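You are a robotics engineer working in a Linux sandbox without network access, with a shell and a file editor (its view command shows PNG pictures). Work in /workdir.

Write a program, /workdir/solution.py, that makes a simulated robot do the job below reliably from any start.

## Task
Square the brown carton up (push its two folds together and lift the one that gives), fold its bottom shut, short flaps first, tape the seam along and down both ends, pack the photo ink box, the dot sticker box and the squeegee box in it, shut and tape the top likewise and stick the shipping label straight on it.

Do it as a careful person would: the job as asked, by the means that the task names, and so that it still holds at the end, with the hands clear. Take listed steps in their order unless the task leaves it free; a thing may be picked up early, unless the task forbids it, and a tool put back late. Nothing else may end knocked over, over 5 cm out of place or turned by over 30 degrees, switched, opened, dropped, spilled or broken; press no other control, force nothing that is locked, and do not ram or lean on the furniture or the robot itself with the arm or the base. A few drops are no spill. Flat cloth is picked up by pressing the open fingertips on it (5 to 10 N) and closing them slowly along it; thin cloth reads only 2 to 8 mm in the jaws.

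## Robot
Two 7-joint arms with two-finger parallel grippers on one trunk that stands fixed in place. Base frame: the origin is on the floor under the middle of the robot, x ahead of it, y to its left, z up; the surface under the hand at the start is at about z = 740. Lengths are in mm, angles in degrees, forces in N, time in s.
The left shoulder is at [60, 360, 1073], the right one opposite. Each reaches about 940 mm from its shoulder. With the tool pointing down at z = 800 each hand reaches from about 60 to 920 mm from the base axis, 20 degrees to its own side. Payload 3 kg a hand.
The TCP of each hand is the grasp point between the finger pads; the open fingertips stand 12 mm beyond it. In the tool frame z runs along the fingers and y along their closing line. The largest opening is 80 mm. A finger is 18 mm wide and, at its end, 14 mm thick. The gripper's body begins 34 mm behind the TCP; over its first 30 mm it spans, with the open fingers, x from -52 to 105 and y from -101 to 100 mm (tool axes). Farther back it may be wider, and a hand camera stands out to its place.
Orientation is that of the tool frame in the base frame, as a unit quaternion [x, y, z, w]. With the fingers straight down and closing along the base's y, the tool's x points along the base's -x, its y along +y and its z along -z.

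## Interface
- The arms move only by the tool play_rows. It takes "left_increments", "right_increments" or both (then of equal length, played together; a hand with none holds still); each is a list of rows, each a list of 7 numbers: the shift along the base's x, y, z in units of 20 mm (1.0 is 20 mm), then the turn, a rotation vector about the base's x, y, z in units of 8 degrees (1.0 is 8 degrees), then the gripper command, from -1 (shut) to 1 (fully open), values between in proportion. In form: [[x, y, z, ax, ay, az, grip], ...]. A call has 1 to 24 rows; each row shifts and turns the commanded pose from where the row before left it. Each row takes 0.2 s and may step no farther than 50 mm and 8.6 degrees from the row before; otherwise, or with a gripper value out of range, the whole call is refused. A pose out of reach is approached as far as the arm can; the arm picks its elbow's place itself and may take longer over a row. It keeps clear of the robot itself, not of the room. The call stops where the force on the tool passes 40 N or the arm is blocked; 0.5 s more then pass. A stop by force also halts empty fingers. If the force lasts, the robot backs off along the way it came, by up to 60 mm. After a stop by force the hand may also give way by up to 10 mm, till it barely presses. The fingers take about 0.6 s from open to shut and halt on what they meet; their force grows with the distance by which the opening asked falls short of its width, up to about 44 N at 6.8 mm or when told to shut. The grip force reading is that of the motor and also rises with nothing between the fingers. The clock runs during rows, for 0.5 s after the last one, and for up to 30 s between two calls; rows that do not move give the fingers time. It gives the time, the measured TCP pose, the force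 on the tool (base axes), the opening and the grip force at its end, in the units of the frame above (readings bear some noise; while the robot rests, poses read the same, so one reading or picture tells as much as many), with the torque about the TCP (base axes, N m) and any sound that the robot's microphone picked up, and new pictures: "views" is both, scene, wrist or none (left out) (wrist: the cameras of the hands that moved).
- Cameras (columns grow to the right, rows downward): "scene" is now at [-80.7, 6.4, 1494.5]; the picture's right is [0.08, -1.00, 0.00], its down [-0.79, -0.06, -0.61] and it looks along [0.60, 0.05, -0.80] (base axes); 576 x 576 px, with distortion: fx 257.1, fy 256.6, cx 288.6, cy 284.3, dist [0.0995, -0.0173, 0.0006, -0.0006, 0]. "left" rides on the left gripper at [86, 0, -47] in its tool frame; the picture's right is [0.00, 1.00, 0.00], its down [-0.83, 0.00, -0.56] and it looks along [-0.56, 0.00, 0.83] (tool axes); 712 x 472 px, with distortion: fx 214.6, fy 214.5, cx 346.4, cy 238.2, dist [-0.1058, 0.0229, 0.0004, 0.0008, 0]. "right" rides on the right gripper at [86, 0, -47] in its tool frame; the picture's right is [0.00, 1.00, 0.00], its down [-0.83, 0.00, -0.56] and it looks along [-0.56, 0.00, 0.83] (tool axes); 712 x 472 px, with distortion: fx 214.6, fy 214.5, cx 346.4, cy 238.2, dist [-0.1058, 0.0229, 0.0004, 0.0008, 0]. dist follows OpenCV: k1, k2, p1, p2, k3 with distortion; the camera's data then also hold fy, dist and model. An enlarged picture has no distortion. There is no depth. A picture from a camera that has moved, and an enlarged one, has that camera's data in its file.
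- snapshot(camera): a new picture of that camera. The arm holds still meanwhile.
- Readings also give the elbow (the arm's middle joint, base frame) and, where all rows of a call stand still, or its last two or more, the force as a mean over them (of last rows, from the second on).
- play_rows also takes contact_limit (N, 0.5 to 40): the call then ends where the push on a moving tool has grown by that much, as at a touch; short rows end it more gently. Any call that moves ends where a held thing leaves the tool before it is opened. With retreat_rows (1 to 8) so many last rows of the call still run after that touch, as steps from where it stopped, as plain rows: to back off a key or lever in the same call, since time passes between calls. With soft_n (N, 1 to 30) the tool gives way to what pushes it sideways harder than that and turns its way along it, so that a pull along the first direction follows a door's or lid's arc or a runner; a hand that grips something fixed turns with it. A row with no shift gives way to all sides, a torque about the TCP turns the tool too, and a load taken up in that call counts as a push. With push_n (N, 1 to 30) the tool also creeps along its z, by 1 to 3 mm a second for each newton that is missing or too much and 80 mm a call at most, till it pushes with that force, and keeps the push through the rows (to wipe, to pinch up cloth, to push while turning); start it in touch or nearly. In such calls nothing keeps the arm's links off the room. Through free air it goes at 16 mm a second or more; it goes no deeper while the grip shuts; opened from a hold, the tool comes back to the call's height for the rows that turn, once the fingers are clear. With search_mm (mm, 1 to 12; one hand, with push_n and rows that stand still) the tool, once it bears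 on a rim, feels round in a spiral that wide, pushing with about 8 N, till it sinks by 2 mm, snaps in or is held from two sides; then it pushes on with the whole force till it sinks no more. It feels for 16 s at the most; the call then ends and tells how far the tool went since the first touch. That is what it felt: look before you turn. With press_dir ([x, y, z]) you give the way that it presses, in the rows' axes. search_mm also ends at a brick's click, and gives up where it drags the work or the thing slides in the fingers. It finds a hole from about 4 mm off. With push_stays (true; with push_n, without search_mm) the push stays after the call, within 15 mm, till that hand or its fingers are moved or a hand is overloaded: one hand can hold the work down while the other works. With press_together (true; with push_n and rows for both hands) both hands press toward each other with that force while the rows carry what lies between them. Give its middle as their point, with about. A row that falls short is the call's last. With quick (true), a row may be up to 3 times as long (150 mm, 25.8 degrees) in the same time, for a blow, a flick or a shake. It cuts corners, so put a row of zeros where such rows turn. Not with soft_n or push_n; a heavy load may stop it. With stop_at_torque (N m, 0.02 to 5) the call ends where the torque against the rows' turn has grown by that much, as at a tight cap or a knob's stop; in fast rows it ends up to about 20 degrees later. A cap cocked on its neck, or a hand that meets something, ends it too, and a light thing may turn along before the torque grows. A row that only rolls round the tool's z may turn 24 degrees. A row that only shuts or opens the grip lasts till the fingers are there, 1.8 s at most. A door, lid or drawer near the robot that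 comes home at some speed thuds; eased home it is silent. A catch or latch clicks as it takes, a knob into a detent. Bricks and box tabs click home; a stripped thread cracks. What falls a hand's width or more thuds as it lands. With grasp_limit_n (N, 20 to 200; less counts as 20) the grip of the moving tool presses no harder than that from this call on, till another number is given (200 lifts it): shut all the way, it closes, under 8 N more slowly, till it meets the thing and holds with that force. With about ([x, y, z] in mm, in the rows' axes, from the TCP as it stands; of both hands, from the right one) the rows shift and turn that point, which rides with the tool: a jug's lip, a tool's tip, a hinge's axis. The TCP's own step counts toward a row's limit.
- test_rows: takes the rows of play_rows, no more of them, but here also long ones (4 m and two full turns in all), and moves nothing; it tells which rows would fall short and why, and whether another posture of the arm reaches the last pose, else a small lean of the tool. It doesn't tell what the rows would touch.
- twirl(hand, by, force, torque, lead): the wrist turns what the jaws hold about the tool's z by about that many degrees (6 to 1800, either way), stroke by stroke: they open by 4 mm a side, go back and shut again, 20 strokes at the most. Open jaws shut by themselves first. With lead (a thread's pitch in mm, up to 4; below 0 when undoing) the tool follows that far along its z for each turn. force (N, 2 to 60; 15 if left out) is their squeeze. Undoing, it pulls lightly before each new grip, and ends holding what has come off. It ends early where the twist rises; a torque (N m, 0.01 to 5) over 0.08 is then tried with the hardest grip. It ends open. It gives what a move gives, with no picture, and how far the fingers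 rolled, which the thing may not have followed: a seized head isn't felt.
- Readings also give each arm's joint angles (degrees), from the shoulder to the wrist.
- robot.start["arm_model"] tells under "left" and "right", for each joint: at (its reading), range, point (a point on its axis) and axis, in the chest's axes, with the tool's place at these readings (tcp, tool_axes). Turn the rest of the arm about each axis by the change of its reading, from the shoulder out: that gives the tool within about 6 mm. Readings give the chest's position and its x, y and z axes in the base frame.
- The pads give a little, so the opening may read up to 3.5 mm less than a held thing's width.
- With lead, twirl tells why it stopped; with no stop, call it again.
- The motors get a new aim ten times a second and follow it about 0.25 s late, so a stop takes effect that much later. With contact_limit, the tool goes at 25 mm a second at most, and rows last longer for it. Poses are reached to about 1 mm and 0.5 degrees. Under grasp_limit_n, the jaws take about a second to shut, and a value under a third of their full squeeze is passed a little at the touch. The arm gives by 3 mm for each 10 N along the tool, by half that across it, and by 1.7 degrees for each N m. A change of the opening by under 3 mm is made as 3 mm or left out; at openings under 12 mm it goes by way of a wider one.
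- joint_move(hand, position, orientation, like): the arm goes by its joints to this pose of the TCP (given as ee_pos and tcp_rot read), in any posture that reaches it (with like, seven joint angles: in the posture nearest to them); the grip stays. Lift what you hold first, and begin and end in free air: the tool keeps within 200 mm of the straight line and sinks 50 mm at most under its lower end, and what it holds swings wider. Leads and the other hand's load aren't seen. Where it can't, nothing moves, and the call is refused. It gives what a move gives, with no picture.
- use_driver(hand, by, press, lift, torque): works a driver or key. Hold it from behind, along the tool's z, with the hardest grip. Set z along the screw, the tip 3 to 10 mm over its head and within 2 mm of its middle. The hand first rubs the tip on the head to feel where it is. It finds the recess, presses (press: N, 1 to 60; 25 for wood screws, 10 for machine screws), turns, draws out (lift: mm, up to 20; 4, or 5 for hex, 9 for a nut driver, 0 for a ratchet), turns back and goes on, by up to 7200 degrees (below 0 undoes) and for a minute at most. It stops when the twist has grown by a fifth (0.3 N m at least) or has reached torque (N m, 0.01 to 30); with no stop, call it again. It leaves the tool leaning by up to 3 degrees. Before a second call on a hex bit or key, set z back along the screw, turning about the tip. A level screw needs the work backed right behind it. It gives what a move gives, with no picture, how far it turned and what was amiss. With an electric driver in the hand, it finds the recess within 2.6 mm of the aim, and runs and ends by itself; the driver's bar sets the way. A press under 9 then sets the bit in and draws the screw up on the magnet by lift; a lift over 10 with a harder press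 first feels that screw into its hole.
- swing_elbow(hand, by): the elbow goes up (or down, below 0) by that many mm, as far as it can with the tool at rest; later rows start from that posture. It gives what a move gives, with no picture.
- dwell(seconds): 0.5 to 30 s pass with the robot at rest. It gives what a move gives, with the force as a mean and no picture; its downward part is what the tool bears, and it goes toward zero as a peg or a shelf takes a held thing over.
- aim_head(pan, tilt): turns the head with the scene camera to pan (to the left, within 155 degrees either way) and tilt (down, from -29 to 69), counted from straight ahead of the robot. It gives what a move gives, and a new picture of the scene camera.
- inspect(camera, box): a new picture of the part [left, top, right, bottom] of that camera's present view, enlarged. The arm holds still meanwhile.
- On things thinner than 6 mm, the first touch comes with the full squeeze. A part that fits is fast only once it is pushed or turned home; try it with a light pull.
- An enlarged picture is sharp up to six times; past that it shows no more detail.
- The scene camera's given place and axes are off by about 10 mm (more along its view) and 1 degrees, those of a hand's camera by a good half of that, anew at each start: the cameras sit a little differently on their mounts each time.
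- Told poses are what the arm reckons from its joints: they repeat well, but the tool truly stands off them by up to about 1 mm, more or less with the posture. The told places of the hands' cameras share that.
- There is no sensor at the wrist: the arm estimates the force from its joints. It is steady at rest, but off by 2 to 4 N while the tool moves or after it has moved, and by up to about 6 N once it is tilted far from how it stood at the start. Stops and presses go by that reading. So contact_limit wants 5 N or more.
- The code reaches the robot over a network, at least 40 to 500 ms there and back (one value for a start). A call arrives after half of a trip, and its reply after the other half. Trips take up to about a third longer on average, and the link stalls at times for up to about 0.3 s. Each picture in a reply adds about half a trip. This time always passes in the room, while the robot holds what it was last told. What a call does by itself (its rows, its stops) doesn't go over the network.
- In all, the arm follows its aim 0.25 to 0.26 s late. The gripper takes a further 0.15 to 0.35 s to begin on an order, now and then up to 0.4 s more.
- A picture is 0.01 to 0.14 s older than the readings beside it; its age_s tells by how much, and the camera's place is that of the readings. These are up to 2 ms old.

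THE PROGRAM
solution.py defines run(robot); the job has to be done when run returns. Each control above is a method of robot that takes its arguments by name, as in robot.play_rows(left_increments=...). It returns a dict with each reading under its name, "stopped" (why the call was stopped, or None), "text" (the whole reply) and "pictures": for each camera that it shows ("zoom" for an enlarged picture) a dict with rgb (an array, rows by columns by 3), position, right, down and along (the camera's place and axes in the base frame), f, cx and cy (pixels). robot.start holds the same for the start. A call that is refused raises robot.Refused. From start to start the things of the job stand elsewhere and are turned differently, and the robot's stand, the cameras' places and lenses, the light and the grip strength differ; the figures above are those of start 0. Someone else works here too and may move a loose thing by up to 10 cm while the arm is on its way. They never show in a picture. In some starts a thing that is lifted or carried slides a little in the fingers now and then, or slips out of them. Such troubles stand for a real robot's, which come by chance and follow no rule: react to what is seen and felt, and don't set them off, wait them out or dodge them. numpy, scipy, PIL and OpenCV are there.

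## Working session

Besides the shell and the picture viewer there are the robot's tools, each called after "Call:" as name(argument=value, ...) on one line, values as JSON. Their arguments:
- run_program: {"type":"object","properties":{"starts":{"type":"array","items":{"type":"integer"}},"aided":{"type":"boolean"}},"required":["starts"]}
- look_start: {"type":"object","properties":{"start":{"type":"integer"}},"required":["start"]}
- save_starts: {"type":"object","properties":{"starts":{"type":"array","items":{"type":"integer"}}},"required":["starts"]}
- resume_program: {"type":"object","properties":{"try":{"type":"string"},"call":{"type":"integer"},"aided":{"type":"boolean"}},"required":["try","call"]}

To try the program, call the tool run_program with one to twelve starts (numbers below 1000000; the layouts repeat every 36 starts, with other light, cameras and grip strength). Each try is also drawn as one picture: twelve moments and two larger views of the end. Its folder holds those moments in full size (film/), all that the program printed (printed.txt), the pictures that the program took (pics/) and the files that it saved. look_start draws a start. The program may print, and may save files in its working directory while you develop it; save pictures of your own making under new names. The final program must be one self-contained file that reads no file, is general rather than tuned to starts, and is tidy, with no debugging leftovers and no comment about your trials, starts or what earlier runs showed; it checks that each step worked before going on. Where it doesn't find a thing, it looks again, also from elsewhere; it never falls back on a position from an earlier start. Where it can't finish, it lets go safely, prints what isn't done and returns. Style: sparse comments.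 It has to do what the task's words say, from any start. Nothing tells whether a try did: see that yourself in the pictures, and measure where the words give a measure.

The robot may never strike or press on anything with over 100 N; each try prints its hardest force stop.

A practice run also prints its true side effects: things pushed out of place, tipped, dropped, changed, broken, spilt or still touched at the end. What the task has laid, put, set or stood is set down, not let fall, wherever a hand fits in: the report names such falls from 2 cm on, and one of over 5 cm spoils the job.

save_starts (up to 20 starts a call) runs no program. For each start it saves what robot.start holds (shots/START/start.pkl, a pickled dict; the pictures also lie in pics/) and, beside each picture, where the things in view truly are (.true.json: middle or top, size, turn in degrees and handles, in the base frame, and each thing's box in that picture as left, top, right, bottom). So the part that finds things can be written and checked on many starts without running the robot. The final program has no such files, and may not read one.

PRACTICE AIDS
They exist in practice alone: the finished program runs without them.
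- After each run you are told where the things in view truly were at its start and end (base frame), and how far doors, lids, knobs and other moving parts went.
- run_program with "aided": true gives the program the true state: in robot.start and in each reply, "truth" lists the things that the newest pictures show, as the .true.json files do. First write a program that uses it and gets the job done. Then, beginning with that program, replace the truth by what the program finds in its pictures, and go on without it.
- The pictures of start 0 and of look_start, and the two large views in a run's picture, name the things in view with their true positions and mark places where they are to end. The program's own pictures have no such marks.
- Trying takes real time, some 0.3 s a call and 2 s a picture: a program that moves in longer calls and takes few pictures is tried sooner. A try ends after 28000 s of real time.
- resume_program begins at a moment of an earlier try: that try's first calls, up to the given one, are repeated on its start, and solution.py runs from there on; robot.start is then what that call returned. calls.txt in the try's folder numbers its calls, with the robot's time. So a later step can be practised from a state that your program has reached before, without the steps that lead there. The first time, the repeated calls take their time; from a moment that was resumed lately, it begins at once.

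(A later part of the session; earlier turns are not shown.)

```bash
cd /workdir; cat src/40_job.py src/50_tape.py
```

```text
class Job:
    """The steps of the job, and what is known of the table and the things on it."""
    def __init__(self,robot):
        self.bot=Bot(robot); self.eye=Eye(self.bot)
        self.corner=self.along=self.back=self.carton=self.goal=self.gun=self.gun_home=self.grip=self.held=None
        self.views=[]; self.blocks={}; self.packed={}; self.troubles=0; self.taped=set()
    def place(self,along,back): return self.corner+self.along*along+self.back*back
    def area(self,step): return np.array([self.place(along,back) for along in range(20,900,step) for back in range(20,490,step)])
    def outward(self,spot): return bearing(spot-self.bot.arm['left'].points[1])
    def find_table(self,view):
        """Finds the table, and with it the wall and the leaflets that stand before the wall."""
        self.corner,yaw=table_corner(view); self.along,self.back=heading(yaw),heading(yaw+90)
        slope=self.back*sin(20)+Z*cos(20); face=np.cross(self.along,slope)
        self.bot.room=[Box(self.place(0,900)+Z*600,np.column_stack([self.along,self.back,Z]),(2000,200,900)),
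                       Box(self.place(850,485)+slope*140-face*100,np.column_stack([self.along,slope,face]),(700,140,100))]
    @property
    def ceiling(self): return max(self.carton.ceiling,TABLE+LABEL_HEIGHT+50) if self.carton else TABLE+210
    def others(self,but=None): return [b.box() for b in self.blocks.values() if b is not but]+self.gun.boxes()
    def choose(self,wish,carton_at,steps_of,overhang=15,turns=(0,),passing=()):
        """The carton nearest to a wished place that the hands can work on, clear of everything else and of passing hands."""
        best=None; things=self.others()
        shifts=sorted(itertools.product(range(-120,46,15),range(-60,46,15),turns),key=lambda s:norm(vec(*s)*(1,1,3)))
        for shift in shifts:
            value=-norm(vec(*shift)*(1,1,3))/15
            if best and value<=best[0]: break
            k=carton_at(self.place(*np.add(wish,shift[:2]))); k.yaw+=shift[2]; steps=steps_of(k); foot=k.outline()
            value+=min(0,self.bot.spare(steps)-25)+min(0,((foot-self.corner)@self.back).min()+overhang)
            if best and value<=best[0]: continue
            low=[pose for step in steps for pose in step.values() if pose[0][2]<TABLE+200]
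            gap=min([box.distance(foot).min() for box in things]+[clearance(low,things),clearance(passing,k.plates())])
            value+=min(0,gap-12)*0.7
            if not best or value>best[0]: best=value,k
        return best[1]
    def taping_place(self,stance,flaps=(0,0,0,0)):
        def steps(k):
            work=long_steps(k)+tape_steps(k,Gun.GRIP)
            if stance=='upright': return work+[clamp_hands(k.middle+Z*70,k.yaw,180,-46,-30)]
            return work+[pinch_hands(k.like(skew=a)) for a in (90,133)]+[short_hands(k,-25,58),clamp_hands(k.middle+Z*100,k.yaw,0,46,-20)]
        return self.choose((340,165),lambda spot:Carton(spot,self.outward(spot)-19,stance,90,flaps),steps)
    def packing_place(self):
        def steps(k): return [flare_hands(k,long,a) for long in (0,1) for a in (-8,90,118)]+[short_hands(k,-98,20),clamp_hands(k.middle+Z*85,k.yaw,180,-36,-20)]
        return self.choose((410,120),lambda spot:Carton(spot,self.outward(spot)-5,'upright',90),steps,turns=(0,-8))

    def tour(self):
        """Views of the work area: first with the hands aside, then from each hand's camera in two places."""
        bot,eye=self.bot,self.eye; bot.ready([ASIDE],self.ceiling)
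        yield [eye.zoom(self.place(300,220),400),eye.zoom(self.place(720,240),280)]+[eye.snapshot(h) for h in HANDS]
        for h,along,angles in (('left',200,(-80,-60,-100)),('left',300,(5,-15,25)),('right',330,(95,75,115)),('right',480,(10,30,-10))):
            distance=max(330,self.ceiling-TABLE+80)
            poses=(camera_hand(self.place(along,back),heading(angle),20,distance) for back in (170,230,110) for angle in angles)
            plan,pose=bot.best((([{**ASIDE,h:pose}],pose) for pose in poses),self.ceiling)
            if plan.score>3:
                bot.enter(plan); bot.go({h:pose})
                yield [eye.snapshot(h)]
    def survey(self):
        """Finds the table and the things, and from them how the cameras sit."""
        self.carton=None; self.find_table(self.eye.head); views=sum(self.tour(),[]); area=self.area(12)
        match=self.eye.calibrate(scan(Carton(self.corner,0),views[:1],area,bearing(self.along)+np.arange(-90,90,6)),views)
        expect(match.sure,'the carton is not in view'); things=[match.thing]
        for thing in [Block(name,self.corner,0) for name in ITEMS]+[Feeder('label feeder',self.corner,0),Gun(self.corner,0)]:
            match=search(thing,views,area,np.arange(0,thing.PERIOD,12))
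            expect(match.sure,f'the {thing.name} is not in view'); things.append(match.thing)
        fit(things,views,(5,3,3),self.eye.mounts); self.find_table(views[0])
        self.carton,*blocks,self.gun=things; self.blocks={block.name:block for block in blocks}
    def seek(self,shapes,views):
        """The thing in whichever of these shapes it is now, anywhere on the table; None if the views don't tell."""
        match=max((refine(shape,views,12) for shape in shapes),key=lambda match:match.value)
        if not match.sure:
            match=max((search(shape,views,self.area(12),shape.yaw+shape.PERIOD*np.linspace(-0.5,0.5,31)) for shape in shapes),key=lambda match:match.value)
        return match.thing if match.sure else None
    def stays(self,thing):
        """Looks at a thing, and tells whether it is about where it was. Where the arms hide it, nothing changes."""
        was=thing.like(); self.views=self.eye.views(thing); match=locate(thing,self.views)
        expect(not match.wrong,f'the {thing.name} is not where it should be')
        if match.sure: vars(thing).update(vars(match.thing))
        return thing.near(was)
    look=stays
    def hover(self,thing,steps_of,later_of=lambda:None):
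        """Brings the hands to the first step of their work on a thing, looking on the way; anew if it has moved meanwhile."""
        for _ in range(4):
            self.bot.approach(steps_of(),self.ceiling,later_of())
            if self.stays(thing):
                self.bot.go(steps_of()[0])
                if thing is self.carton and thing.skew>10 or self.stays(thing): return
        raise Trouble(f'the {thing.name} does not stay in its place')
    def close_in(self,step):
        expect(not self.bot.go(step,step=15,contact_limit=12),'something is in the way of the fingers')

    def drag(self):
        """Draws the flat carton to a clear place."""
        k=self.carton; bot=self.bot
        def steps(c): return [fold_hands(c,2,-12)]+[fold_hands(c,a) for a in (40,55,70,80,92)]+[fold_hands(c,30,0,30,True)]
        goal=self.goal=self.choose((360,130),lambda spot:Carton(spot,bearing(self.along)),steps,50,(0,-6,-12))
        if k.near(goal): return
        self.hover(k,lambda:[drag_hands(k,50),drag_hands(k,20),drag_hands(goal,20)])
        bot.go(drag_hands(k,20),step=8); bot.go(drag_hands(goal,20),step=15,swing=3); bot.go(drag_hands(goal,90))
        k.middle,k.yaw=goal.middle,goal.yaw; self.look(k)
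        expect(k.near(goal,25,8),'the flat carton did not come along')

    def open_up(self):
        """Pushes the two folds together and lifts the right one, at first by little so that it gives before the whole carton tilts."""
        k=self.carton; bot=self.bot; self.goal=k.like(middle=k.middle-k.left*80,skew=41); z=(0,0.8,-0.6,1.4)[self.troubles%4]
        self.hover(k,lambda:[fold_hands(k,2,-12,25)]+[fold_hands(k,a) for a in (2,40,70,92)]+[fold_hands(k,30,0,30,True)])
        bot.settle(fold_hands(k,2,-12,4),step=10); bot.go(fold_hands(k,2,-4,z),step=4); slack=bot.squeeze(k.left); bot.go(fold_hands(k,2,4,z),step=3)
        lift=[fold_hands(k,a,s,z) for a,s in zip((2,3,4,5,6,6,6,6,6,6,6,6),(4,4,4,5,5,6,7,8,9,10,10,10))]
        lift+=[fold_hands(k,a) for a in (7,8,9,10.5,12,14,16,18,20,22.5,25,28,31,33,33)]
        bot.play(lift)
        if bot.squeeze(k.left)-slack>15:
            bot.play(lift[::-1]); bot.go(fold_hands(k,2,-12,1),step=6); raise Trouble('the fold did not give')
        bot.play([fold_hands(k,a) for a in 33+59*ease(15)])
        bot.play(right_only(fold_hands(k,a,0,lag=True)['right'] for a in 92-62*ease(10)))
        bot.go(dict(left=(bot.aim['left'][0]+k.left*40+Z*120,lean(-k.left,10),50),right=shifted(bot.aim['right'],Z*30-k.left*3)))
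        k.middle,k.skew=k.middle-k.left*80,41; self.look(k)
        expect(k.skew>25,'the carton stayed flat')

    def stand(self):
        """Takes the carton by its upper bottom flap and stands it bottom up."""
        k=self.carton; bot=self.bot
        goal=self.goal=self.choose((375,150),lambda spot:k.like(middle=spot,stance='inverted',skew=k.skew+6),lambda c:[pinch_hands(c),pinch_hands(c,34,55,55)],0)
        def path():
            rise=150*sin(k.skew)+7; grasp=k.middle-k.left*75*cos(k.skew)-k.far*102+Z*rise,frame(k.far,k.left),60
            hang=goal.middle+goal.far*(rise/2+6)+Z*228,spin(goal.yaw-k.yaw)@turn(k.left,90)@grasp[1],0
            return right_only([shifted(grasp,Z*10-k.far*70),grasp,shifted(grasp,Z*120,0),shifted(hang,Z*44),hang])
        self.hover(k,lambda:[dict(path()[0],left=ASIDE['left'])]+path()[1:]); steps=path()
        bot.go(steps[1],step=20); bot.grip('right',0)
        expect(0.8<bot.width('right')<8,'the flap is not in the fingers')
        bot.go(steps[2],step=30); bot.go(steps[3]); bot.go(steps[4],step=12,contact_limit=12)
        bot.grip('right',50); bot.go(dict(right=shifted(bot.aim['right'],Z*90)))
        self.carton=goal; self.look(goal)

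    def square(self):
        """Pinches both long flaps, carries the carton to the taping place and shears it past square, so that it springs back square."""
        k=self.carton; bot=self.bot; goal=self.goal=self.taping_place('inverted')
        def sheared(skew,*args): return pinch_hands(goal.like(skew=skew),*args)
        def partway(x): return k.like(middle=k.middle+(goal.middle-k.middle)*x,yaw=k.yaw+(goal.yaw-k.yaw)*x,skew=k.skew+(92-k.skew)*x)
        self.hover(k,lambda:[pinch_hands(k,34,55,55),pinch_hands(k),sheared(92),sheared(135),sheared(92,40,60,100)])
        bot.go(pinch_hands(k,34,0,55),step=25); bot.go(pinch_hands(k,12,0,55)); bot.go(pinch_hands(k,12),step=10); bot.go(pinch_hands(k),hold=1)
        expect(all(0.8<bot.width(h)<8 for h in HANDS),'a flap is not in the fingers')
        bot.play([pinch_hands(partway(x),0,4*min(1,4*x,4-4*x)) for x in ease(14)])
        bot.play([sheared(a) for a in 92+43*ease(9)]); bot.play([sheared(a) for a in 135-43*ease(9)])
        bot.go(sheared(92,40)); bot.go(sheared(92,40,60,100))
        self.carton=goal; self.look(goal)
        expect(abs(goal.skew-90)<7,'the carton is not square')

    def fold_short(self):
        """Folds both short flaps at once and past flat, so that they stay low."""
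        k=self.carton; bot=self.bot
        arc=[(-25,58),(-16,58),(-4,56),(8,52),(20,45),(30,35),(36,22),(38,8),(36,-4),(32,-13),(28,-19),(25,-22)]
        if k.flaps[:2].min()<-8: arc=[(-98,20),(-86,20),(-76,30),(-61,44),(-43,53)]+arc
        back=[(25,-15),(25,0),(25,20),(20,50),(10,90),(0,110)]
        self.hover(k,lambda:[short_hands(k,*p) for p in arc[::3]+back[-1:]])
        bot.play([short_hands(k,*p) for p in arc[1:]]); bot.play([short_hands(k,*p) for p in back])
        k.flaps[:2]=65; self.look(k)
        expect(k.flaps[:2].min()>40,'a short flap still stands')

    def fold_long(self):
        """The right hand holds the short flaps flush for the far flap, then folds the near one. The left ends holding both."""
        k=self.carton; bot=self.bot; far,near=long_arc(k.flaps[2]),long_arc(k.flaps[3])
        self.hover(k,lambda:long_steps(k),lambda:tape_steps(k,Gun.GRIP))
        if k.flaps[2:].max()<20: bot.go(dict(right=hold_hand(k,-21)),step=25)
        bot.play([dict(left=far_hand(k,*p)) for p in far[1:]])
        bot.go(dict(left=far_hand(k,38,-6),right=hold_hand(k,100)))
        bot.go(dict(right=near_hand(k,near[0][0]+5,95))); k.flaps[:3]=90; self.look(k)
        bot.go(dict(right=near_hand(k,*near[0])))
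        bot.play(right_only(near_hand(k,*p) for p in near[1:]+[(38,-3)]))
        k.flaps[3]=90; self.look(k)
        bot.go(dict(left=shifted(far_hand(k,38,33),0,70))); bot.go(dict(left=straddle_hand(k,33))); bot.go(dict(left=straddle_hand(k,-6)),step=15)
        bot.go(dict(right=shifted(near_hand(k,60,150),-k.left*80))); self.look(k)
        expect(k.flaps[2:].min()>75,'a long flap is not down')

    def gun_holds(self,*guns):
        """Paths for sliding the gun by the end of its handle through these places, the roomiest first."""
        found=[]
        for along,tilt,roll in itertools.product((-30,-42),(25,35,45),(0,-8,-15,-22)):
            how=along,tilt,False,roll,29-roll/3; holds=[gun.grasp(*how) for gun in guns]; spare=self.bot.spare(right_only(holds))
            if spare>6 and hand_points(holds[0])[:,2].min()>TABLE+5: found.append((min(spare,25)+roll/2+along/4,how))
        return [how for _,how in sorted(found,reverse=True)]
    def move_gun(self,goal):
        gun=self.gun; bot=self.bot; holds=self.gun_holds(gun,goal); expect(holds,'the tape gun is out of reach')
        def path():
            a,b=gun.grasp(*holds[0]),goal.grasp(*holds[0])
            return right_only([shifted(a,-60*a[1][:,2]),a,shifted(b,0,0),shifted(b,-60*b[1][:,2])])
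        self.hover(gun,path); steps=path(); self.gun_home=self.gun_home or gun.like()
        self.close_in(steps[1]); bot.grip('right',0); expect(bot.width('right')>15,'the handle is not in the fingers')
        bot.go(steps[2],step=12); bot.grip('right',60); bot.go(steps[3])
        gun.middle,gun.yaw=goal.middle,goal.yaw; self.look(gun)
    def take_gun(self):
        bot=self.bot; gun=self.gun; self.look(gun)
        if bot.arm['right'].spare(gun.grasp())<12:
            nearer=(gun.like(middle=gun.middle-(self.along*0.5+self.back*0.87)*pull) for pull in range(10,400,10))
            self.move_gun(next(g for g in nearer if bot.arm['right'].spare(g.grasp())>25))
        def path():
            grasp=gun.grasp(); back=heading(gun.yaw)
            return right_only([shifted(grasp,Z*60-back*15),shifted(grasp,Z*30),grasp,shifted(grasp,Z*30,0),shifted(grasp,Z*280-back*120,0)])
        self.hover(gun,path); steps=path(); self.gun_home=self.gun_home or gun.like()
        bot.go(steps[1]); self.close_in(steps[2]); bot.grip('right',0)
        expect(19<bot.width('right')<26,'the handle is not in the fingers')
        self.hold_gun(Gun.GRIP); bot.go(steps[3],step=4); bot.go(steps[4],step=30)
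    def hold_gun(self,grip):
        self.grip=grip
        self.bot.arm['right'].load=(np.array([Gun.ROLL,Gun.ROLLER])-grip[0])@grip[1] if grip else Arm.EMPTY
    def look_at_grip(self):
        held=HeldGun(self.bot.pose('right'),self.grip); views=self.eye.views(held,40)
        match=max((refine(held,views,reach) for reach in (12,30)),key=lambda match:match.value)
        expect(not match.wrong,'the tape gun has turned in the fingers')
        if match.sure: self.hold_gun(match.thing.grip)
    def roll(self,*keys):
        """Rolls through keys of (run, pitch, press, pry, drag)."""
        poses=[]
        for a,b in zip(keys,keys[1:]):
            n=int(max(abs(b[0]-a[0])/(3.5 if 108<abs(a[0]+b[0])/2<129 else 9),abs(b[1]-a[1])/5))+1
            poses+=[roller_hand(self.carton,self.grip,*(vec(*a)+(vec(*b)-a)*i/n)) for i in range(1,n+1)]
        self.bot.play(right_only(poses))
    def tape(self):
        """One strip: up the right end, along the seam and down the left end, where it is torn off."""
        bot=self.bot; k=self.carton
        def gun(*where): return dict(right=gun_hand(k,self.grip,*where))
        bot.ready(tape_steps(k,self.grip),self.ceiling)
        self.look_at_grip()
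        pry=np.interp(bot.last['right_grip_force'],(22,36),(5,0))
        bot.go(gun(-150,20,92)); bot.go(gun(-135,-55,92),hold=2); hanging=bot.force('right')[2]
        self.roll((-181,92,-6,0,0),(-180,92,0,0,0),(-179.5,92,3,0,0),(-179,92,6,0,0),(-179,92,6,0.4*pry,1),(-179,92,6,0.8*pry,2),(-128.5,92,6,1.1*pry,2))
        self.roll((-128.5,92,6,1.1*pry),(-118,87,6,pry),(-108.5,80,11,0.8*pry),(-100,80,15,0.5*pry))
        for _ in range(4):
            lack=15-(bot.force('right')[2]-hanging)
            if abs(lack)<3: break
            self.grip=self.grip[0]+vec(0.25*lack,0,0),self.grip[1]; bot.go(dict(right=roller_hand(k,self.grip,-100,80,15,0.5*pry)),hold=2)
        self.roll((-100,80,15,0.5*pry),(-40,80,15,0))
        bot.go(dict(left=straddle_hand(k,25))); bot.go(dict(left=beside_hand(k,20))); bot.go(dict(left=beside_hand(k,-8)),step=8)
        self.roll((-40,80,15),(60,79,15),(100,77,14),(108.5,76,11))
        corner=[(119,9,75),(124,9,73),(130,11,68),(135,13,60),(137,11,52),(137,8,44),(137,5,36),(136,1,29),(133,-2,24),(128,-3,24),(124,-3,24),(120,-3,24),(117,-3,24),(115,-3,24,-0.5*pry)]
        bot.play([gun(*p) for p in corner])
        self.roll((134,24,8,-0.6*pry),(143,24,8,-0.9*pry),(180,24,8,-1.1*pry))
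        for where in ((140,-45,32),(195,-10,55),(170,70,75),(0,90,85)): bot.go(gun(*where),swing=6)
        bot.go(dict(left=beside_hand(k,25))); bot.go(dict(left=shifted(beside_hand(k,100),k.left*130)))
    def park_gun(self):
        bot=self.bot; axes=spin(self.gun.yaw)
        rest=self.gun.middle+Z*29+axes@self.grip[0],axes@self.grip[1],0; over=shifted(rest,Z*110-axes[:,0]*40)
        bot.ready(right_only([shifted(rest,Z*250-axes[:,0]*120),over,rest]),self.ceiling)
        bot.go(dict(right=over)); bot.go(dict(right=shifted(rest,Z*40)),step=25); bot.go(dict(right=rest),step=8,contact_limit=8)
        bot.grip('right',60); self.hold_gun(None); bot.go(dict(right=shifted(over,0,60)))
    def check_tape(self):
        k=self.carton
        self.bot.ready([both(lambda h:camera_hand(k.at(108*SIDE[h],0,-30),-k.left*SIDE[h],50,230))],self.ceiling)
        self.look(k)
        stretches=[([k.at(along,across) for along in range(first,first+61,10) for across in (-10,10)],Z) for first in (-98,-30,38)]
        stretches+=[([k.at(108.5*end,across,-down) for down in range(8,45,6) for across in (-10,10)],k.left*end) for end in (-1,1)]
        self.taped.remove(k.stance)
        for points,normal in stretches:
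            expect(max(shares(self.views,np.array(points),normal,lambda tone:tone[:,0]-tone[:,1]>0.78),default=1)>0.75,'the tape does not cover the seam and both ends')
        self.taped.add(k.stance)
    def return_gun(self):
        gun,home=self.gun,self.gun_home; self.look(gun)
        if gun.near(home,15,8): return
        goals=(home.like(middle=home.middle+(gun.middle-home.middle)*x) for x in np.linspace(0,1,11))
        self.move_gun(next((goal for goal in goals if self.gun_holds(gun,goal)),home))
        expect(gun.near(home,45,25),'the tape gun is not back in its place')
```

```bash
cd /workdir; cat src/60_pack.py src/70_label.py src/90_run.py; cat dev/harness.py
```

```text
    def flip(self):
        """Clamps the carton by its ends and turns it over onto the packing place."""
        k=self.carton; bot=self.bot; goal=self.goal=self.packing_place()
        def yaw(): return k.yaw+(k.skew-90)/2
        def before(squeeze): return clamp_hands(k.middle+Z*100,yaw(),0,46,squeeze)
        def after(squeeze,z=0): return clamp_hands(goal.middle+Z*(85+z),goal.yaw,180,-36,squeeze)
        def carry(mid,mid_yaw,way):
            steps=[clamp_hands(k.middle+(mid-k.middle)*x*x+Z*(100+110*x),yaw()+(mid_yaw-yaw())*x,0,46-10*x,6) for x in ease(10)]
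            steps+=[clamp_hands(mid+Z*210,mid_yaw,way*180*x,36-66*x,6) for x in ease(27)]
            return steps+[clamp_hands(goal.middle+(mid-goal.middle)*x*x+Z*(94+116*x),goal.yaw+(mid_yaw-goal.yaw)*x,180,6*x-36,6) for x in 1-ease(11)]
        def path(how): return [before(-20),before(0)]+carry(*how)[::3]+[after(0),after(-40,120)]
        mids=[(k.middle+goal.middle)/2+vec(x,0,0) for x in (0,-50)]
        ways=[(mid,self.outward(mid)+a,way) for a,way in ((-37,1),(-25,1),(-50,1),(-37,-1),(-25,-1),(-12,1),(-12,-1)) for mid in mids]
        how=bot.best(((path(how),how) for how in ways),self.ceiling)[1]
        self.hover(k,lambda:path(how))
        bot.go(before(0),step=10); bot.go(before(6),step=3); bot.play(carry(*how))
        bot.go(after(4),step=3); bot.go(after(-5),step=5); bot.go(after(-30,30)); bot.go(after(-40,120))
        self.carton=goal; self.look(goal)

    def flare(self):
        """Bends all four top flaps outward, opposite ones together, so that a hand gets down to the floor."""
        k=self.carton; bot=self.bot
        for long in (0,1):
            def hands(*args): return flare_hands(k,long,*args)
            pair=slice(2*long,2*long+2)
            if k.flaps[pair].max()<-45: continue
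            self.hover(k,lambda:[hands(-8,40),hands(-8),hands(60),hands(118),hands(43,100)])
            bot.go(hands(-8),step=25)
            bot.play([hands(a) for a in 126*ease(14)-8]); bot.play([hands(a) for a in 118-75*ease(7)]); bot.go(hands(43,100))
            k.flaps[pair]=-62
            if long: bot.go(dict(left=shifted(bot.aim['left'],k.left*150+Z*30)))
        bot.ready([dict(left=ASIDE['left'])],self.ceiling); self.look(k)
        expect(k.flaps.max()<-45,'a top flap still stands')

    def slide(self,goal):
        """Clamps the carton by its ends and slides it to that place."""
        k=self.carton; bot=self.bot; self.goal=goal; height,*how=(70,180,-46) if k.stance=='upright' else (100,0,46)
        def hands(x,squeeze,z=0): return clamp_hands(k.middle+(goal.middle-k.middle)*x+Z*(height+z),k.yaw+(goal.yaw-k.yaw)*x,*how,squeeze)
        self.hover(k,lambda:[hands(0,-20),hands(0,0),hands(1,0),hands(1,-30,130)])
        bot.go(hands(0,0),step=10); bot.go(hands(0,4),step=3); bot.go(hands(1,4),step=20); bot.go(hands(1,-5),step=5); bot.go(hands(1,-30,130))
        k.middle,k.yaw=goal.middle,goal.yaw; self.look(k)

    def way_out(self,grasp,things,away):
        """The slant of the way out of a grasp that has the most room, and that room."""
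        ways=[]; floor=hand_points(grasp)[-len(PALM):,2].min()-TABLE
        for slant in (0*Z,unit(away)*0.6,-grasp[1][:,2]*(1,1,0)):
            gap=clearance([lifted(grasp,slant,z) for z in (0,22,50,85,120)],things)
            ways.append((min(gap,floor,12),slant))
            if gap>=12 or gap<0 and clearance([grasp],things)<0: break
        return max(ways,key=lambda way:way[0])
    def grasps(self,h,block,hows,k,things,room=4,spare=10):
        """(room, how, way out) for those ways of taking a box that fit, given as (turn, tilt, offset, roll, camera low)."""
        found=[]; things=things+k.plates()+self.bot.room
        for how in hows:
            grasp=block_hand(block,*how); reach=self.bot.arm[h].spare(grasp)
            if reach>spare:
                gap,out=self.way_out(grasp,things,block.middle-k.middle)
                if gap>room: found.append((gap+min(reach,25)/2-how[1]/20-abs(how[2])/10-abs(how[3])/3,how,out))
        found.sort(key=lambda x:-x[0]); tried=max(self.troubles-1,0)%max(len(found),1)
        return found[tried:]+found[:tried]
    def packing_grasps(self,block,k,things,*margins):
        turns=range(0,360,90 if block.size[0]<65 else 180)
        return self.grasps('right',block,[(a,tilt,offset,0,False) for a in turns for tilt,offset in ((14,5),(22,12))],k,things,*margins)
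    def moving_grasps(self,block,things):
        hows=list(itertools.product((0,180),(0,15,30,42),(0,-20,20) if block.size[0]>65 else (0,),(0,-10,10),(False,True)))
        return sorted(((*found,h) for h in HANDS for found in self.grasps(h,block,hows,self.carton,things)),key=lambda x:-x[0])
    def pick(self,h,block,how,out,onward):
        def path():
            grasp=block_hand(block,*how)
            return [{h:pose} for pose in (lifted(grasp,out,70),lifted(grasp,out,26),grasp,lifted(grasp,out,22,0),lifted(grasp,out,110,0))]
        bot=self.bot; moved=f'the {block.name} has moved'
        bot.approach(path()+onward,self.ceiling); expect(self.stays(block),moved)
        bot.go(path()[0]); expect(self.stays(block),moved); steps=path()
        bot.go(steps[1]); self.close_in(steps[2]); bot.grip(h,0)
        expect(abs(bot.width(h)-block.size[1 if how[0]%180==0 else 0])<6,f'the {block.name} is not in the fingers')
        self.held=h,shifted(steps[2][h],0,0)
        for step in steps[3+(not out.any()):]: bot.go(step,step=30)
    def set_down(self,h,pose,slack=18):
        bot=self.bot; bot.go({h:shifted(pose,Z*(slack+17))},step=30); bot.go({h:shifted(pose,-Z*2)},step=10,contact_limit=7)
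        expect(bot.pose(h)[0][2]-pose[0][2]<slack,'something is in the way of the box')
        bot.grip(h,min(80,bot.width(h)+14)); self.held=None; bot.go({h:shifted(bot.aim[h],Z*60)},step=20)

    def rake(self,block):
        """Pushes a box that the hands can't get round to where they can."""
        bot=self.bot; things=self.others(block); fixed=things+self.carton.plates()+bot.room; choices=[]
        for angle,tilt,pull in itertools.product(block.yaw+np.arange(0,360,45),(0,12,25,38),(50,90)):
            toward=heading(angle); behind=((block.outline()-block.middle)@toward).max()+(block.size[2]-7)*np.tan(np.radians(tilt))+13
            poses=[tip(block.middle+toward*x+Z*z,lean(toward,tilt),30) for x,z in ((behind,70),(behind,35),(behind,7),(behind-pull-12,7),(behind-pull-6,70))]
            there=block.like(middle=block.middle-toward*pull); reach,h=max((bot.spare([{h:p} for p in poses]),h) for h in HANDS)
            gap=min([clearance(poses,fixed)+8]+[box.distance(there.outline()).min() for box in fixed])
            if reach>6 and gap>4: choices.append((min(gap,12)+min(reach,20)/2+pull/20+5*abs(cos(2*(angle-block.yaw))),h,poses,there))
        for _,h,poses,there in sorted(choices,key=lambda c:-c[0]):
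            if not self.moving_grasps(there,things): continue
            plan=bot.plan([{**ASIDE,h:poses[0]}]+[{h:p} for p in poses[1:]],self.ceiling); was=block.like()
            if plan.score<3: continue
            bot.enter(plan); self.look(block); expect(block.near(was,6,6),f'the {block.name} has moved')
            for pose,step in zip(poses,(40,30,10,10,20)): bot.go({h:shifted(pose,block.middle-was.middle)},step=step)
            block.middle=there.middle
            return self.look(block)
        raise Trouble(f'the {block.name} is out of reach')
    def spots(self,block,k):
        """Places near a box from which it can be packed into this carton, clear of the work on the carton."""
        things=self.others(block); feet=np.vstack([c.outline() for c in (k,self.carton,self.taping_place('upright'))])
        places=[self.place(along,back) for along in range(50,531,20) for back in range(60,421,20)]
        for middle,angle in itertools.product(sorted(places,key=lambda p:norm(p-block.middle)),(90,65,115)):
            there=block.like(middle=middle,yaw=k.yaw+angle)
            if there.box().distance(feet).min()<42 or min(box.distance(there.outline()).min() for box in things)<30: continue
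            if self.packing_grasps(there,k,things,10,28): yield there
    def restage(self,block,k):
        """Brings a box to a place from which it can be packed, with either hand."""
        bot=self.bot; things=self.others(block); grasps=self.moving_grasps(block,things)
        if not grasps: return self.rake(block)
        spots=list(itertools.islice(self.spots(block,k),0,24,4)); things+=self.carton.plates()+bot.room
        def choices():
            for (_,how,out,h),there,half_turn in itertools.product(grasps[:10],spots,(0,180)):
                put=shifted(block_hand(there,how[0]+half_turn,how[1],how[2],0,how[4]),0,0); grasp=block_hand(block,*how)
                onward=[{h:p} for p in (bot.raised(h,grasp,self.ceiling),bot.raised(h,put,self.ceiling),put)]
                if bot.arm[h].spare(put)>10 and clearance([shifted(put,Z*z,80) for z in (0,50,100)],things)>5:
                    yield [{**ASIDE,h:lifted(grasp,out,70)},{h:grasp}]+onward,(h,how,out,onward,there)
        plan,choice=bot.best(itertools.islice(choices(),24),self.ceiling)
        if not plan or plan.score<3: return self.rake(block)
        h,how,out,onward,there=choice; bot.ready([{OTHER[h]:ASIDE[OTHER[h]]}],self.ceiling); self.pick(h,block,how,out,onward)
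        bot.go({h:shifted(onward[0][h],0,0)}); bot.go(onward[1],step=35); self.set_down(h,onward[2][h]); bot.go({h:shifted(onward[1][h],0,80)})
        block.middle,block.yaw=there.middle,there.yaw; self.look(block)
    def tidy(self):
        """While the carton is still flat, moves those boxes that could not be packed from where they lie."""
        for _ in range(7):
            k=self.packing_place().like(flaps=vec(*[-62]*4))
            awkward=[b for b in map(self.blocks.get,ITEMS) if not self.packing_grasps(b,k,self.others(b),6,16)]
            if not awkward: return
            self.restage(awkward[-1],k)

    def pack(self,name):
        """The ink box goes to the left end, tipped so that the hand stays in the middle; the others are stacked beside it."""
        k=self.carton; bot=self.bot; block=self.blocks[name]
        along,roll,base=(60,24,2*CARD) if name=='photo ink box' else (0,0,CARD+self.packed.get('dot sticker box',0))
        def put(how):
            width,height=block.size[1:]; tipped=turn(k.far,roll); R=tipped@lean(k.far,how[1],False)
            middle=k.middle+k.left*along+Z*(base+width/2*sin(roll)+height/2*cos(roll))
            return middle+tipped@(Z*(height/2-14)+k.far*how[2])-12*R[:,2],R,0
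        def choices():
            grasps=self.packing_grasps(block,k,self.others(block))
            for through,(_,how,out) in itertools.product((True,False),grasps):
                grasp=block_hand(block,*how); onward=right_only([shifted(lifted(grasp,out,110,0),Z*60),shifted(put(how),Z*170),put(how)]*through)
                yield right_only([lifted(grasp,out,70),grasp])+onward,(how,out,onward)
        for _ in range(3):
            bot.ready([dict(left=ASIDE['left'])],self.ceiling); self.look(block)
            plan,choice=bot.best(choices(),self.ceiling)
            if plan and plan.score>3: break
            self.restage(block,k)
        else: raise Trouble(f'the {name} is out of reach')
        how=choice[0]; self.pick('right',block,*choice)
        bot.approach(right_only([shifted(put(how),Z*170),put(how)]),self.ceiling+10); self.look(k)
        bot.go(dict(right=shifted(put(how),Z*150))); self.set_down('right',put(how),98-base-block.size[2])
        bot.go(dict(right=shifted(put(how),Z*170,80)))
        expect(self.shows_inside(name,[self.eye.snapshot('right')]),f'the {name} does not show in the carton')
        self.packed[name]=self.blocks.pop(name).size[2]
    def shows_inside(self,name,views):
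        rim=np.array([self.carton.at(along,across) for along in (-100,100) for across in (-70,70)])
        return self.carton.stance=='upright' and any(area_within(view,PAINT[name],rim)>100 for view in views)

    def make_room(self,feeder):
        """Slides the carton out of the way of the hand that fetches the label."""
        k=self.carton; passing=[feeder_hand(feeder,1,x,z,40) for x,z in ((-20,0),(-25,72))]; spot=k.middle-self.corner
        if clearance(passing,k.plates())>8: return
        def steps(c): return [clamp_hands(c.middle+Z*70,c.yaw,180,-46,-30),dict(left=lay_hand(c,1,39,12),right=dab_hand(c,-45,0))]
        self.slide(self.choose((spot@self.along+15,spot@self.back),lambda middle:k.like(middle=middle),steps,passing=passing))
    def label(self):
        """Peels the label off the feeder by its free end, lays it along the near top flap, far end first, and presses it down."""
        k=self.carton; bot=self.bot; feeder=self.blocks['label feeder']; self.look(feeder); self.make_room(feeder)
        def fetch(*where): return dict(left=feeder_hand(feeder,*where))
        def lay(*where): return dict(left=lay_hand(k,*where))
        def press(*where): return dict(right=dab_hand(k,*where))
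        def path(side):
            carry=[fetch(side,16,0),fetch(side,-40,170),lay(side,60,130),lay(side,39,12),press(-45,0),lay(side,160,120),press(48,0)]
            return [{**fetch(side,-20,0,40),**press(-120,120)}]+carry
        sides=[side for side in (1,-1) if side>0 or clearance([feeder_hand(feeder,side,-20,0,40)],k.plates())>8]
        side=bot.best([(path(side),side) for side in sides],self.ceiling)[1]
        self.hover(feeder,lambda:path(side))
        bot.go(fetch(side,16,0,40),step=10); bot.go(fetch(side,16,5),hold=3)
        for x,z in ((12,12),(4,24),(-6,42),(-25,72)): bot.go(fetch(side,x,z),step=8)
        expect(bot.width('left')>0.15,'the label is not in the fingers')
        bot.go(fetch(side,-40,170),step=20); bot.go(lay(side,60,130),step=30,swing=6); self.look(k)
        for where in ((20,100,40),(8,78,40),(14,66,40),(26,45,40),(36,25,42),(39,14,45)): bot.go(lay(side,*where),step=8)
        def dab(along):
            bot.go(press(along,12)); bot.go(press(along,-2.5),step=6)
        dab(-45); bot.go(press(-45,12)); dab(-18)
        bot.go(lay(side,39,22,45,16),hold=2); bot.go(lay(side,80,24,45,16),step=6); bot.go(lay(side,160,120,45,16))
        for last,along in ((-18,4),(4,26),(26,48)): bot.go(press(last,12)); dab(along)
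        bot.go(press(48,20)); bot.go(press(-60,110)); self.look(k)
        label=Label(k.at(0,-36),k.yaw+90); match=locate(label,self.eye.views(label,60))
        expect(match.sure and match.thing.near(label,25,6),'the label is not straight on the carton')

    def square_up(self):
        if self.carton.stance=='lying':
            if self.carton.skew<10: self.drag(); self.tidy()
            if self.carton.skew<25: self.open_up()
            self.stand()
        if abs(self.carton.skew-90)>=7: self.square()
    def seal(self):
        k=self.carton
        if k.flaps[:2].min()<40: self.fold_short()
        goal=self.taping_place(k.stance,k.flaps)
        if not k.near(goal,20,5): self.slide(goal)
        self.fold_long(); self.take_gun(); self.tape(); self.taped.add(k.stance); self.park_gun()
    def shut(self):
        if self.carton.stance not in self.taped: self.seal()
        self.check_tape()
    def turn_over(self):
        if self.carton.stance=='inverted': self.flip()
    def fill(self,name):
        if name in self.packed: return
        if self.carton.flaps.max()>=-45: self.flare()
        self.pack(name)

    def let_go(self):
        """Puts back what the hands carry, opens them and draws them out of the work."""
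        bot=self.bot
        with contextlib.suppress(Trouble):
            if self.grip and bot.width('right')>15: bot.go(dict(right=shifted(bot.aim['right'],Z*20)),step=10); self.park_gun()
        with contextlib.suppress(Trouble):
            if self.held and bot.width(self.held[0])>15: bot.ready([dict([self.held[:1]+(shifted(self.held[1],Z*60),)])],self.ceiling); self.set_down(*self.held)
        holding=[h for h in HANDS if bot.aim[h][2]==0 and bot.width(h)>0.8]
        with contextlib.suppress(Trouble):
            if holding: bot.go({h:shifted(bot.aim[h],Z*(TABLE+30-bot.aim[h][0][2])) for h in holding},contact_limit=7)
        with contextlib.suppress(Trouble):
            if holding: bot.go({h:shifted(bot.aim[h],0,min(80,bot.width(h)+30)) for h in holding},hold=2)
        self.hold_gun(None); self.held=None
        for h in HANDS:
            p,R,_=pose=bot.aim[h]
            with contextlib.suppress(Trouble):
                if p[2]<self.ceiling: bot.go({h:shifted(pose,Z*(10+60*max(R[2,2],0))-60*R[:,2])},step=15)
    def recover(self):
        """Lets go, and finds everything anew."""
        self.let_go()
        if not self.carton: return
        lost={thing.name:thing.faces() for thing in self.blocks.values()}; views=[]
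        lost.update({Carton.name:[self.carton]+[self.goal]*(self.goal not in (None,self.carton)),Gun.name:[self.gun]})
        for more in self.tour():
            views+=more
            for name,shapes in list(lost.items()):
                found=self.seek(shapes,views)
                if found: vars(lost.pop(name)[0]).update(vars(found))
            if not lost: return
        for name in set(lost)&set(ITEMS):
            if self.shows_inside(name,views): del lost[name],self.blocks[name]; self.packed[name]=0
        expect(not lost,'not in view: '+', '.join(lost))
    def steps(self):
        steps=[('find the things',self.survey),('square the carton up',self.square_up),('shut and tape the bottom',self.shut),('turn the carton over',self.turn_over)]
        steps+=[(f'pack the {name}',functools.partial(self.fill,name)) for name in ITEMS]
        return steps+[('shut and tape the top',self.shut),('put the tape gun back',self.return_gun),('stick the label on',self.label)]
    def work(self):
        """Takes the steps in turn, each a few times if need be, and returns those that are left undone."""
        steps=self.steps()
        while steps and self.troubles<5:
            try:
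                if self.troubles: self.recover()
                steps[0][1](); del steps[0]; self.troubles=0
            except Trouble as trouble:
                print(f'Trying to {steps[0][0]}: {trouble}'); self.troubles+=1
        return [name for name,_ in steps]

def run(robot):
    job=Job(robot); undone=job.work()
    if undone: job.let_go()
    with contextlib.suppress(Trouble): job.bot.ready([ASIDE],job.ceiling)
    print('Not done: '+'; '.join(undone) if undone else 'The carton is packed, taped and labelled.')

import json,pickle,time,copy,traceback
T00=time.time()
LAYOUTS=json.load(open('/workdir/dev/layouts.json'))
def note(*a):
    with open('dev.txt','a') as f: print(*a,file=f)
def rr(v,n=0): return np.round(np.asarray(v,float),n).tolist() if n else np.round(np.asarray(v,float)).astype(int).tolist()
def things(r):
    t=r.get('truth',[]); t=t['things'] if isinstance(t,dict) else t
    return {x['name']:x for x in t}
class Count:
    def __init__(s,r,n): s.r=r; s.n=n; s.start=r.start; s.Refused=r.Refused; s.truth={}; s.fresh={}
    def __getattr__(s,k):
        f=getattr(s.r,k)
        def g(**kw):
            try: x=f(**kw)
            except s.Refused as e: note(s.n,k,'REFUSED',e); raise
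            s.n+=1; s.fresh.update(things(x) if x.get('pictures') else {})
            if 'left_ee_pos' in x:
                hs=[h for h in HANDS if h+'_increments' in kw or kw.get('hand')==h]
                who=[q.name+':%d'%q.lineno for q in traceback.extract_stack() if q.name in STAGE_NAMES][-1:]
                note(s.n,k[:4],'t%.0f'%x['t'],*who,*['%s%s e%s F%s M%s w%.1f q%s'%(h[0],rr(x[h+'_ee_pos']),rr(x[h+'_ee_pos']-(vec(*kw['position']) if 'position' in kw else s.bot.aim[h][0]),1),rr(x[h+'_wrist_force']),rr(x[h+'_torque'],2),x[h+'_grip_width'],rr(x[h+'_joint angles'])) for h in hs],x.get('heard',''),x['stopped'] or '')
            return x
        return g
def true_carton(T,k):
    """Best effort reading of the truth into a copy of the carton."""
    k=copy.deepcopy(k); g=lambda n:T.get('brown carton '+n); c=T.get('brown carton')
    if g('left wall'): k.skew=g('left wall')['now']
    elif g('back wall'): k.skew=180-g('back wall')['now']
    sk=k.skew
    if c: k.yaw+=wrap(c['yaw']-k.yaw,180)
    u,v=-k.left,k.far
    if k.stance=='lying':
        if c: k.middle=on_table(c['centre'])
        return k
    sg=1 if k.stance=='inverted' else -1
    if sg<0: k.skew=180-sk
    side=75*(u*cos(k.skew)+v*sin(k.skew))+1.75*v; est=[]
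    if c: est.append(on_table(c['centre'])+sg*side)
    if g('back wall'): est.append(on_table(g('back wall')['centre'])-sg*side)
    if est: k.middle=np.mean(est,0)
    end='bottom' if sg>0 else 'top'
    for i,n in enumerate(('left','right','back','front') if sg>0 else ('left','right','front','back')):
        if g('%s %s flap'%(n,end)): k.flaps[i]=g('%s %s flap'%(n,end))['now']
    return k
def say(k): return '%s %s yaw%.1f sk%.0f %s'%(k.stance[:3],rr(k.middle[:2],1),k.yaw,k.skew,rr(k.flaps))
def fill(job,L):
    job.corner=vec(*L['corner']); job.along,job.back=heading(-45),heading(45); job.carton=Carton(L['carton'],L['carton'][2])
    for n,a in zip(SIZES,('ink','dot','squeegee','feeder')): job.blocks[n]=(Feeder if a=='feeder' else Block)(n,L[a],L[a][2])
    job.gun=Gun(job.corner+vec(622,-399,0),50); furnish(job)
def furnish(job):
    keep=table_corner; globals()['table_corner']=lambda v:(job.corner,bearing(job.along)); job.find_table(None); globals()['table_corner']=keep
def true_thing(T,x):
    if isinstance(x,Carton): return true_carton(T,x)
    x=x.like(); t=T.get('red tape gun' if isinstance(x,Gun) else 'shipping label' if isinstance(x,Label) else x.name)
    if t: x.middle=vec(*t['centre']) if isinstance(x,Label) else on_table(t['handles'][0] if isinstance(x,Gun) else t['centre']); x.yaw+=wrap(t['yaw']-x.yaw,x.PERIOD); x.tilt=t['tilt']; return x
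STEPS=['drag','tidy','open_up','stand','square','fold_short','fold_long','take_gun','tape','park_gun','check_tape','flip','flare','pack_all','fold_short','slide_top','fold_long','take_gun','tape','park_gun','check_tape','return_gun','label']
FINE=set(STEPS)-{'pack_all','slide_top'}|{'pack','survey','recover','slide'}
STAGE_NAMES=FINE|{'pick','move_gun','restage','roll','rake','set_down','let_go','tour'}
def pack_all(job):
    for name in ITEMS: job.pack(name)
Job.pack_all=pack_all
Job.slide_top=lambda j:j.slide(j.taping_place('upright',j.carton.flaps))
def project(pic,P):
    P=np.asarray(P,float); d=P-np.array(pic['position']); w=d@np.array(pic['along'])
    x,y=d@np.array(pic['right'])/w,d@np.array(pic['down'])/w
    k1,k2=pic.get('dist',np.zeros(5))[:2]; r=x*x+y*y; g=1+k1*r+k2*r*r
    return np.stack([pic['f']*x*g+pic['cx'],pic['f']*y*g+pic['cy']],-1)
def thaw(v):
    if isinstance(v,dict) and '_c' in v: c=globals()[v['_c']]; o=c.__new__(c); o.__dict__.update(copy.deepcopy({a:b for a,b in v.items() if a!='_c'})); return o
    return {a:thaw(b) for a,b in v.items()} if isinstance(v,dict) else v
def freeze(v):
    if isinstance(v,Thing): return dict(copy.deepcopy(v.__dict__),_c=type(v).__name__)
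    return {a:freeze(b) for a,b in v.items()} if isinstance(v,dict) else v
def stage(): return ([q.name for q in traceback.extract_stack() if q.name in STAGE_NAMES] or ['?'])[-1]
def versus(T,x):
    if not T or isinstance(x,HeldGun): return ''
    t=true_thing(T,x)
    if t is None: return 'no truth'
    e='err%s %.1f'%(rr(((x.middle-t.middle)@spin(t.yaw))[:2],1),wrap(x.yaw-t.yaw,180))
    return e+(' sk%.0f fl%s tilt%s'%(x.skew-t.skew,rr(x.flaps-t.flaps),T.get('brown carton',{}).get('tilt')) if isinstance(x,Carton) else ' tilt%s'%t.tilt)
def dev_run(robot,resume=None,stop=None,then=None,only=None):
    """resume: (run folder, call number of a checkpoint); stop: (fine step, count)"""
    S=pickle.load(open('/workdir/runs/%s/step%03d.pkl'%resume,'rb')) if resume else None
    r=Count(robot,S['n'] if S else 0); G=globals()
    if S: r.start=dict(S['start'],**{a:v for a,v in (r.start if 'left_ee_pos' in r.start else r.dwell(seconds=0.5)).items() if a!='pictures'})
    start=S['start'] if S else {a:r.start[a] for a in ('arm_model','chest position','pictures')}; start['pictures']={'scene':start['pictures']['scene']}
    state=dict(top=S['top'] if S else 0,done=list(S['done']) if S else [],skip=list(S['done']) if S else [],count={})
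    view0=Eye.view
    def view(s,camera,picture):
        v=view0(s,camera,picture); v.raw=picture; v.last={a:x for a,x in s.bot.last.items() if a not in('pictures','truth')}; return v
    Eye.view=view
    def dump(tag,V,guess=None):
        pickle.dump(dict(tag=tag,shots=[(v.camera,v.raw) for v in V],truth=r.fresh,guess=freeze(guess),last=V[0].last,mounts=job.eye.mounts,tones=job.eye.tones),open('look%03d.pkl'%r.n,'wb')); return V
    views0=Eye.views
    def views(s,thing,*a): r.fresh={}; return dump(stage(),views0(s,thing,*a),thing)
    Eye.views=views; tour0=Job.tour
    def tour(s):
        r.fresh={}
        for V in tour0(s): yield dump('tour',V)
    Job.tour=tour; locate0=locate
    def located(thing,V):
        m=locate0(thing,V); x=m.thing
        note('   look',r.n,say(x) if isinstance(x,Carton) else '%s %s yaw%.1f'%(x.name,rr(x.middle[:2],1),x.yaw),'moved',rr((x.middle-thing.middle)[:2]),rr(x.yaw-thing.yaw),'| %d/%d %s'%(m.agree,m.belied,'sure' if m.sure else 'WRONG' if m.wrong else 'UNSURE'),versus(r.fresh,x)); return m
    G['locate']=located; seek0=Job.seek
    def seek(s,shapes,V):
        x=seek0(s,shapes,V); note('   seek',shapes[0].name,x and (say(x) if isinstance(x,Carton) else rr(np.r_[x.middle[:2],x.yaw,getattr(x,'size',[])]),versus(r.fresh,x))); return x
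    Job.seek=seek; grip0=Job.look_at_grip
    def look_at_grip(s):
        grip0(s); p,R,_=s.bot.pose('right'); t=r.fresh.get('red tape gun'); m,A=HeldGun((p,R),s.grip).pose()
        note('   grip',rr(s.grip[0],1),'turn %.1f'%Rotation.from_matrix(s.grip[1]@Gun.GRIP[1].T).as_rotvec(degrees=True)[1],*(['true handle',rr((vec(*t['handles'][0])-m)@A,1),'centre',rr((vec(*t['centre'])-m)@A,1)] if t else []))
    Job.look_at_grip=look_at_grip
    for fn in ('shares','area_within'):
        def logged(*a,f=G[fn],fn=fn):
            x=f(*a); x=list(x) if fn=='shares' else x; note('  ',fn,rr(x,2)); return x
        G[fn]=logged
    job=Job(r); bot=r.bot=job.bot; enter=bot.enter
    def loud(plan): plan and note('   plan %.0f'%plan.score,plan.order,*['%s:%s%.0f'%(h[0],'g' if w.glide else 'j' if h in plan.entry else '-',w.score) for h,w in plan.ways.items()]); enter(plan)
    bot.enter=loud
    if S:
        job.__dict__.update(thaw(S['job'])); bot.aim=S['aim']; bot.arm['right'].load=S['load']; job.eye.tones=S['tones']; furnish(job)
        for c,m in S['mounts'].items(): job.eye.mounts[c][:]=m
    class Stop(Exception): pass
    def checkpoint():
        pickle.dump(dict(n=r.n,start=start,top=state['top'],done=state['done'],aim=bot.aim,last={a:x for a,x in bot.last.items() if a not in('pictures','truth')},load=bot.arm['right'].load,mounts=job.eye.mounts,tones=job.eye.tones,job=freeze({a:v for a,v in job.__dict__.items() if a not in FINE|{'bot','eye','steps'}})),open('step%03d.pkl'%r.n,'wb'))
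    def wrap_step(name):
        f=getattr(job,name)
        def g(*a):
            if name in state['skip']: state['skip'].remove(name); return
            state['skip']=[]
            if name=='recover': state['done']=[]; checkpoint()
            try: f(*a)
            except Trouble as t:
                note('   TROUBLE',r.n,name,t); print('[%d %s]'%(r.n,name),end=' '); raise
            state['done'].append(name); checkpoint(); note('==',name,*a,'call',r.n,'real %.0f'%(time.time()-T00),say(job.carton) if job.carton else '')
            if name=='survey': note('   survey',*['%s %s;'%(x.name[:6],versus(r.fresh,x)) for x in (job.carton,job.gun,*job.blocks.values())],rr(job.corner),'%.1f'%bearing(job.along))
            state['count'][name]=state['count'].get(name,0)+1
            if stop==(name,state['count'][name]): raise Stop
        setattr(job,name,g)
    for name in FINE: wrap_step(name)
    def top(i,f):
        def g(): f(); state.update(top=i+1,done=[],skip=[])
        return g
    steps=[(n,top(i,f)) for i,(n,f) in enumerate(job.steps())][state['top']:]; job.steps=lambda:steps
    G['Job']=lambda robot:job
    try: only(job) if only else main(r)
    except Stop: pass
    except Exception as e: print('CRASH',repr(e),[(q.name,q.lineno) for q in traceback.extract_tb(e.__traceback__)][1:])
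    if then: then(job)
    print('t',bot.last['t'],'real %.0f'%(time.time()-T00))
main=run
```

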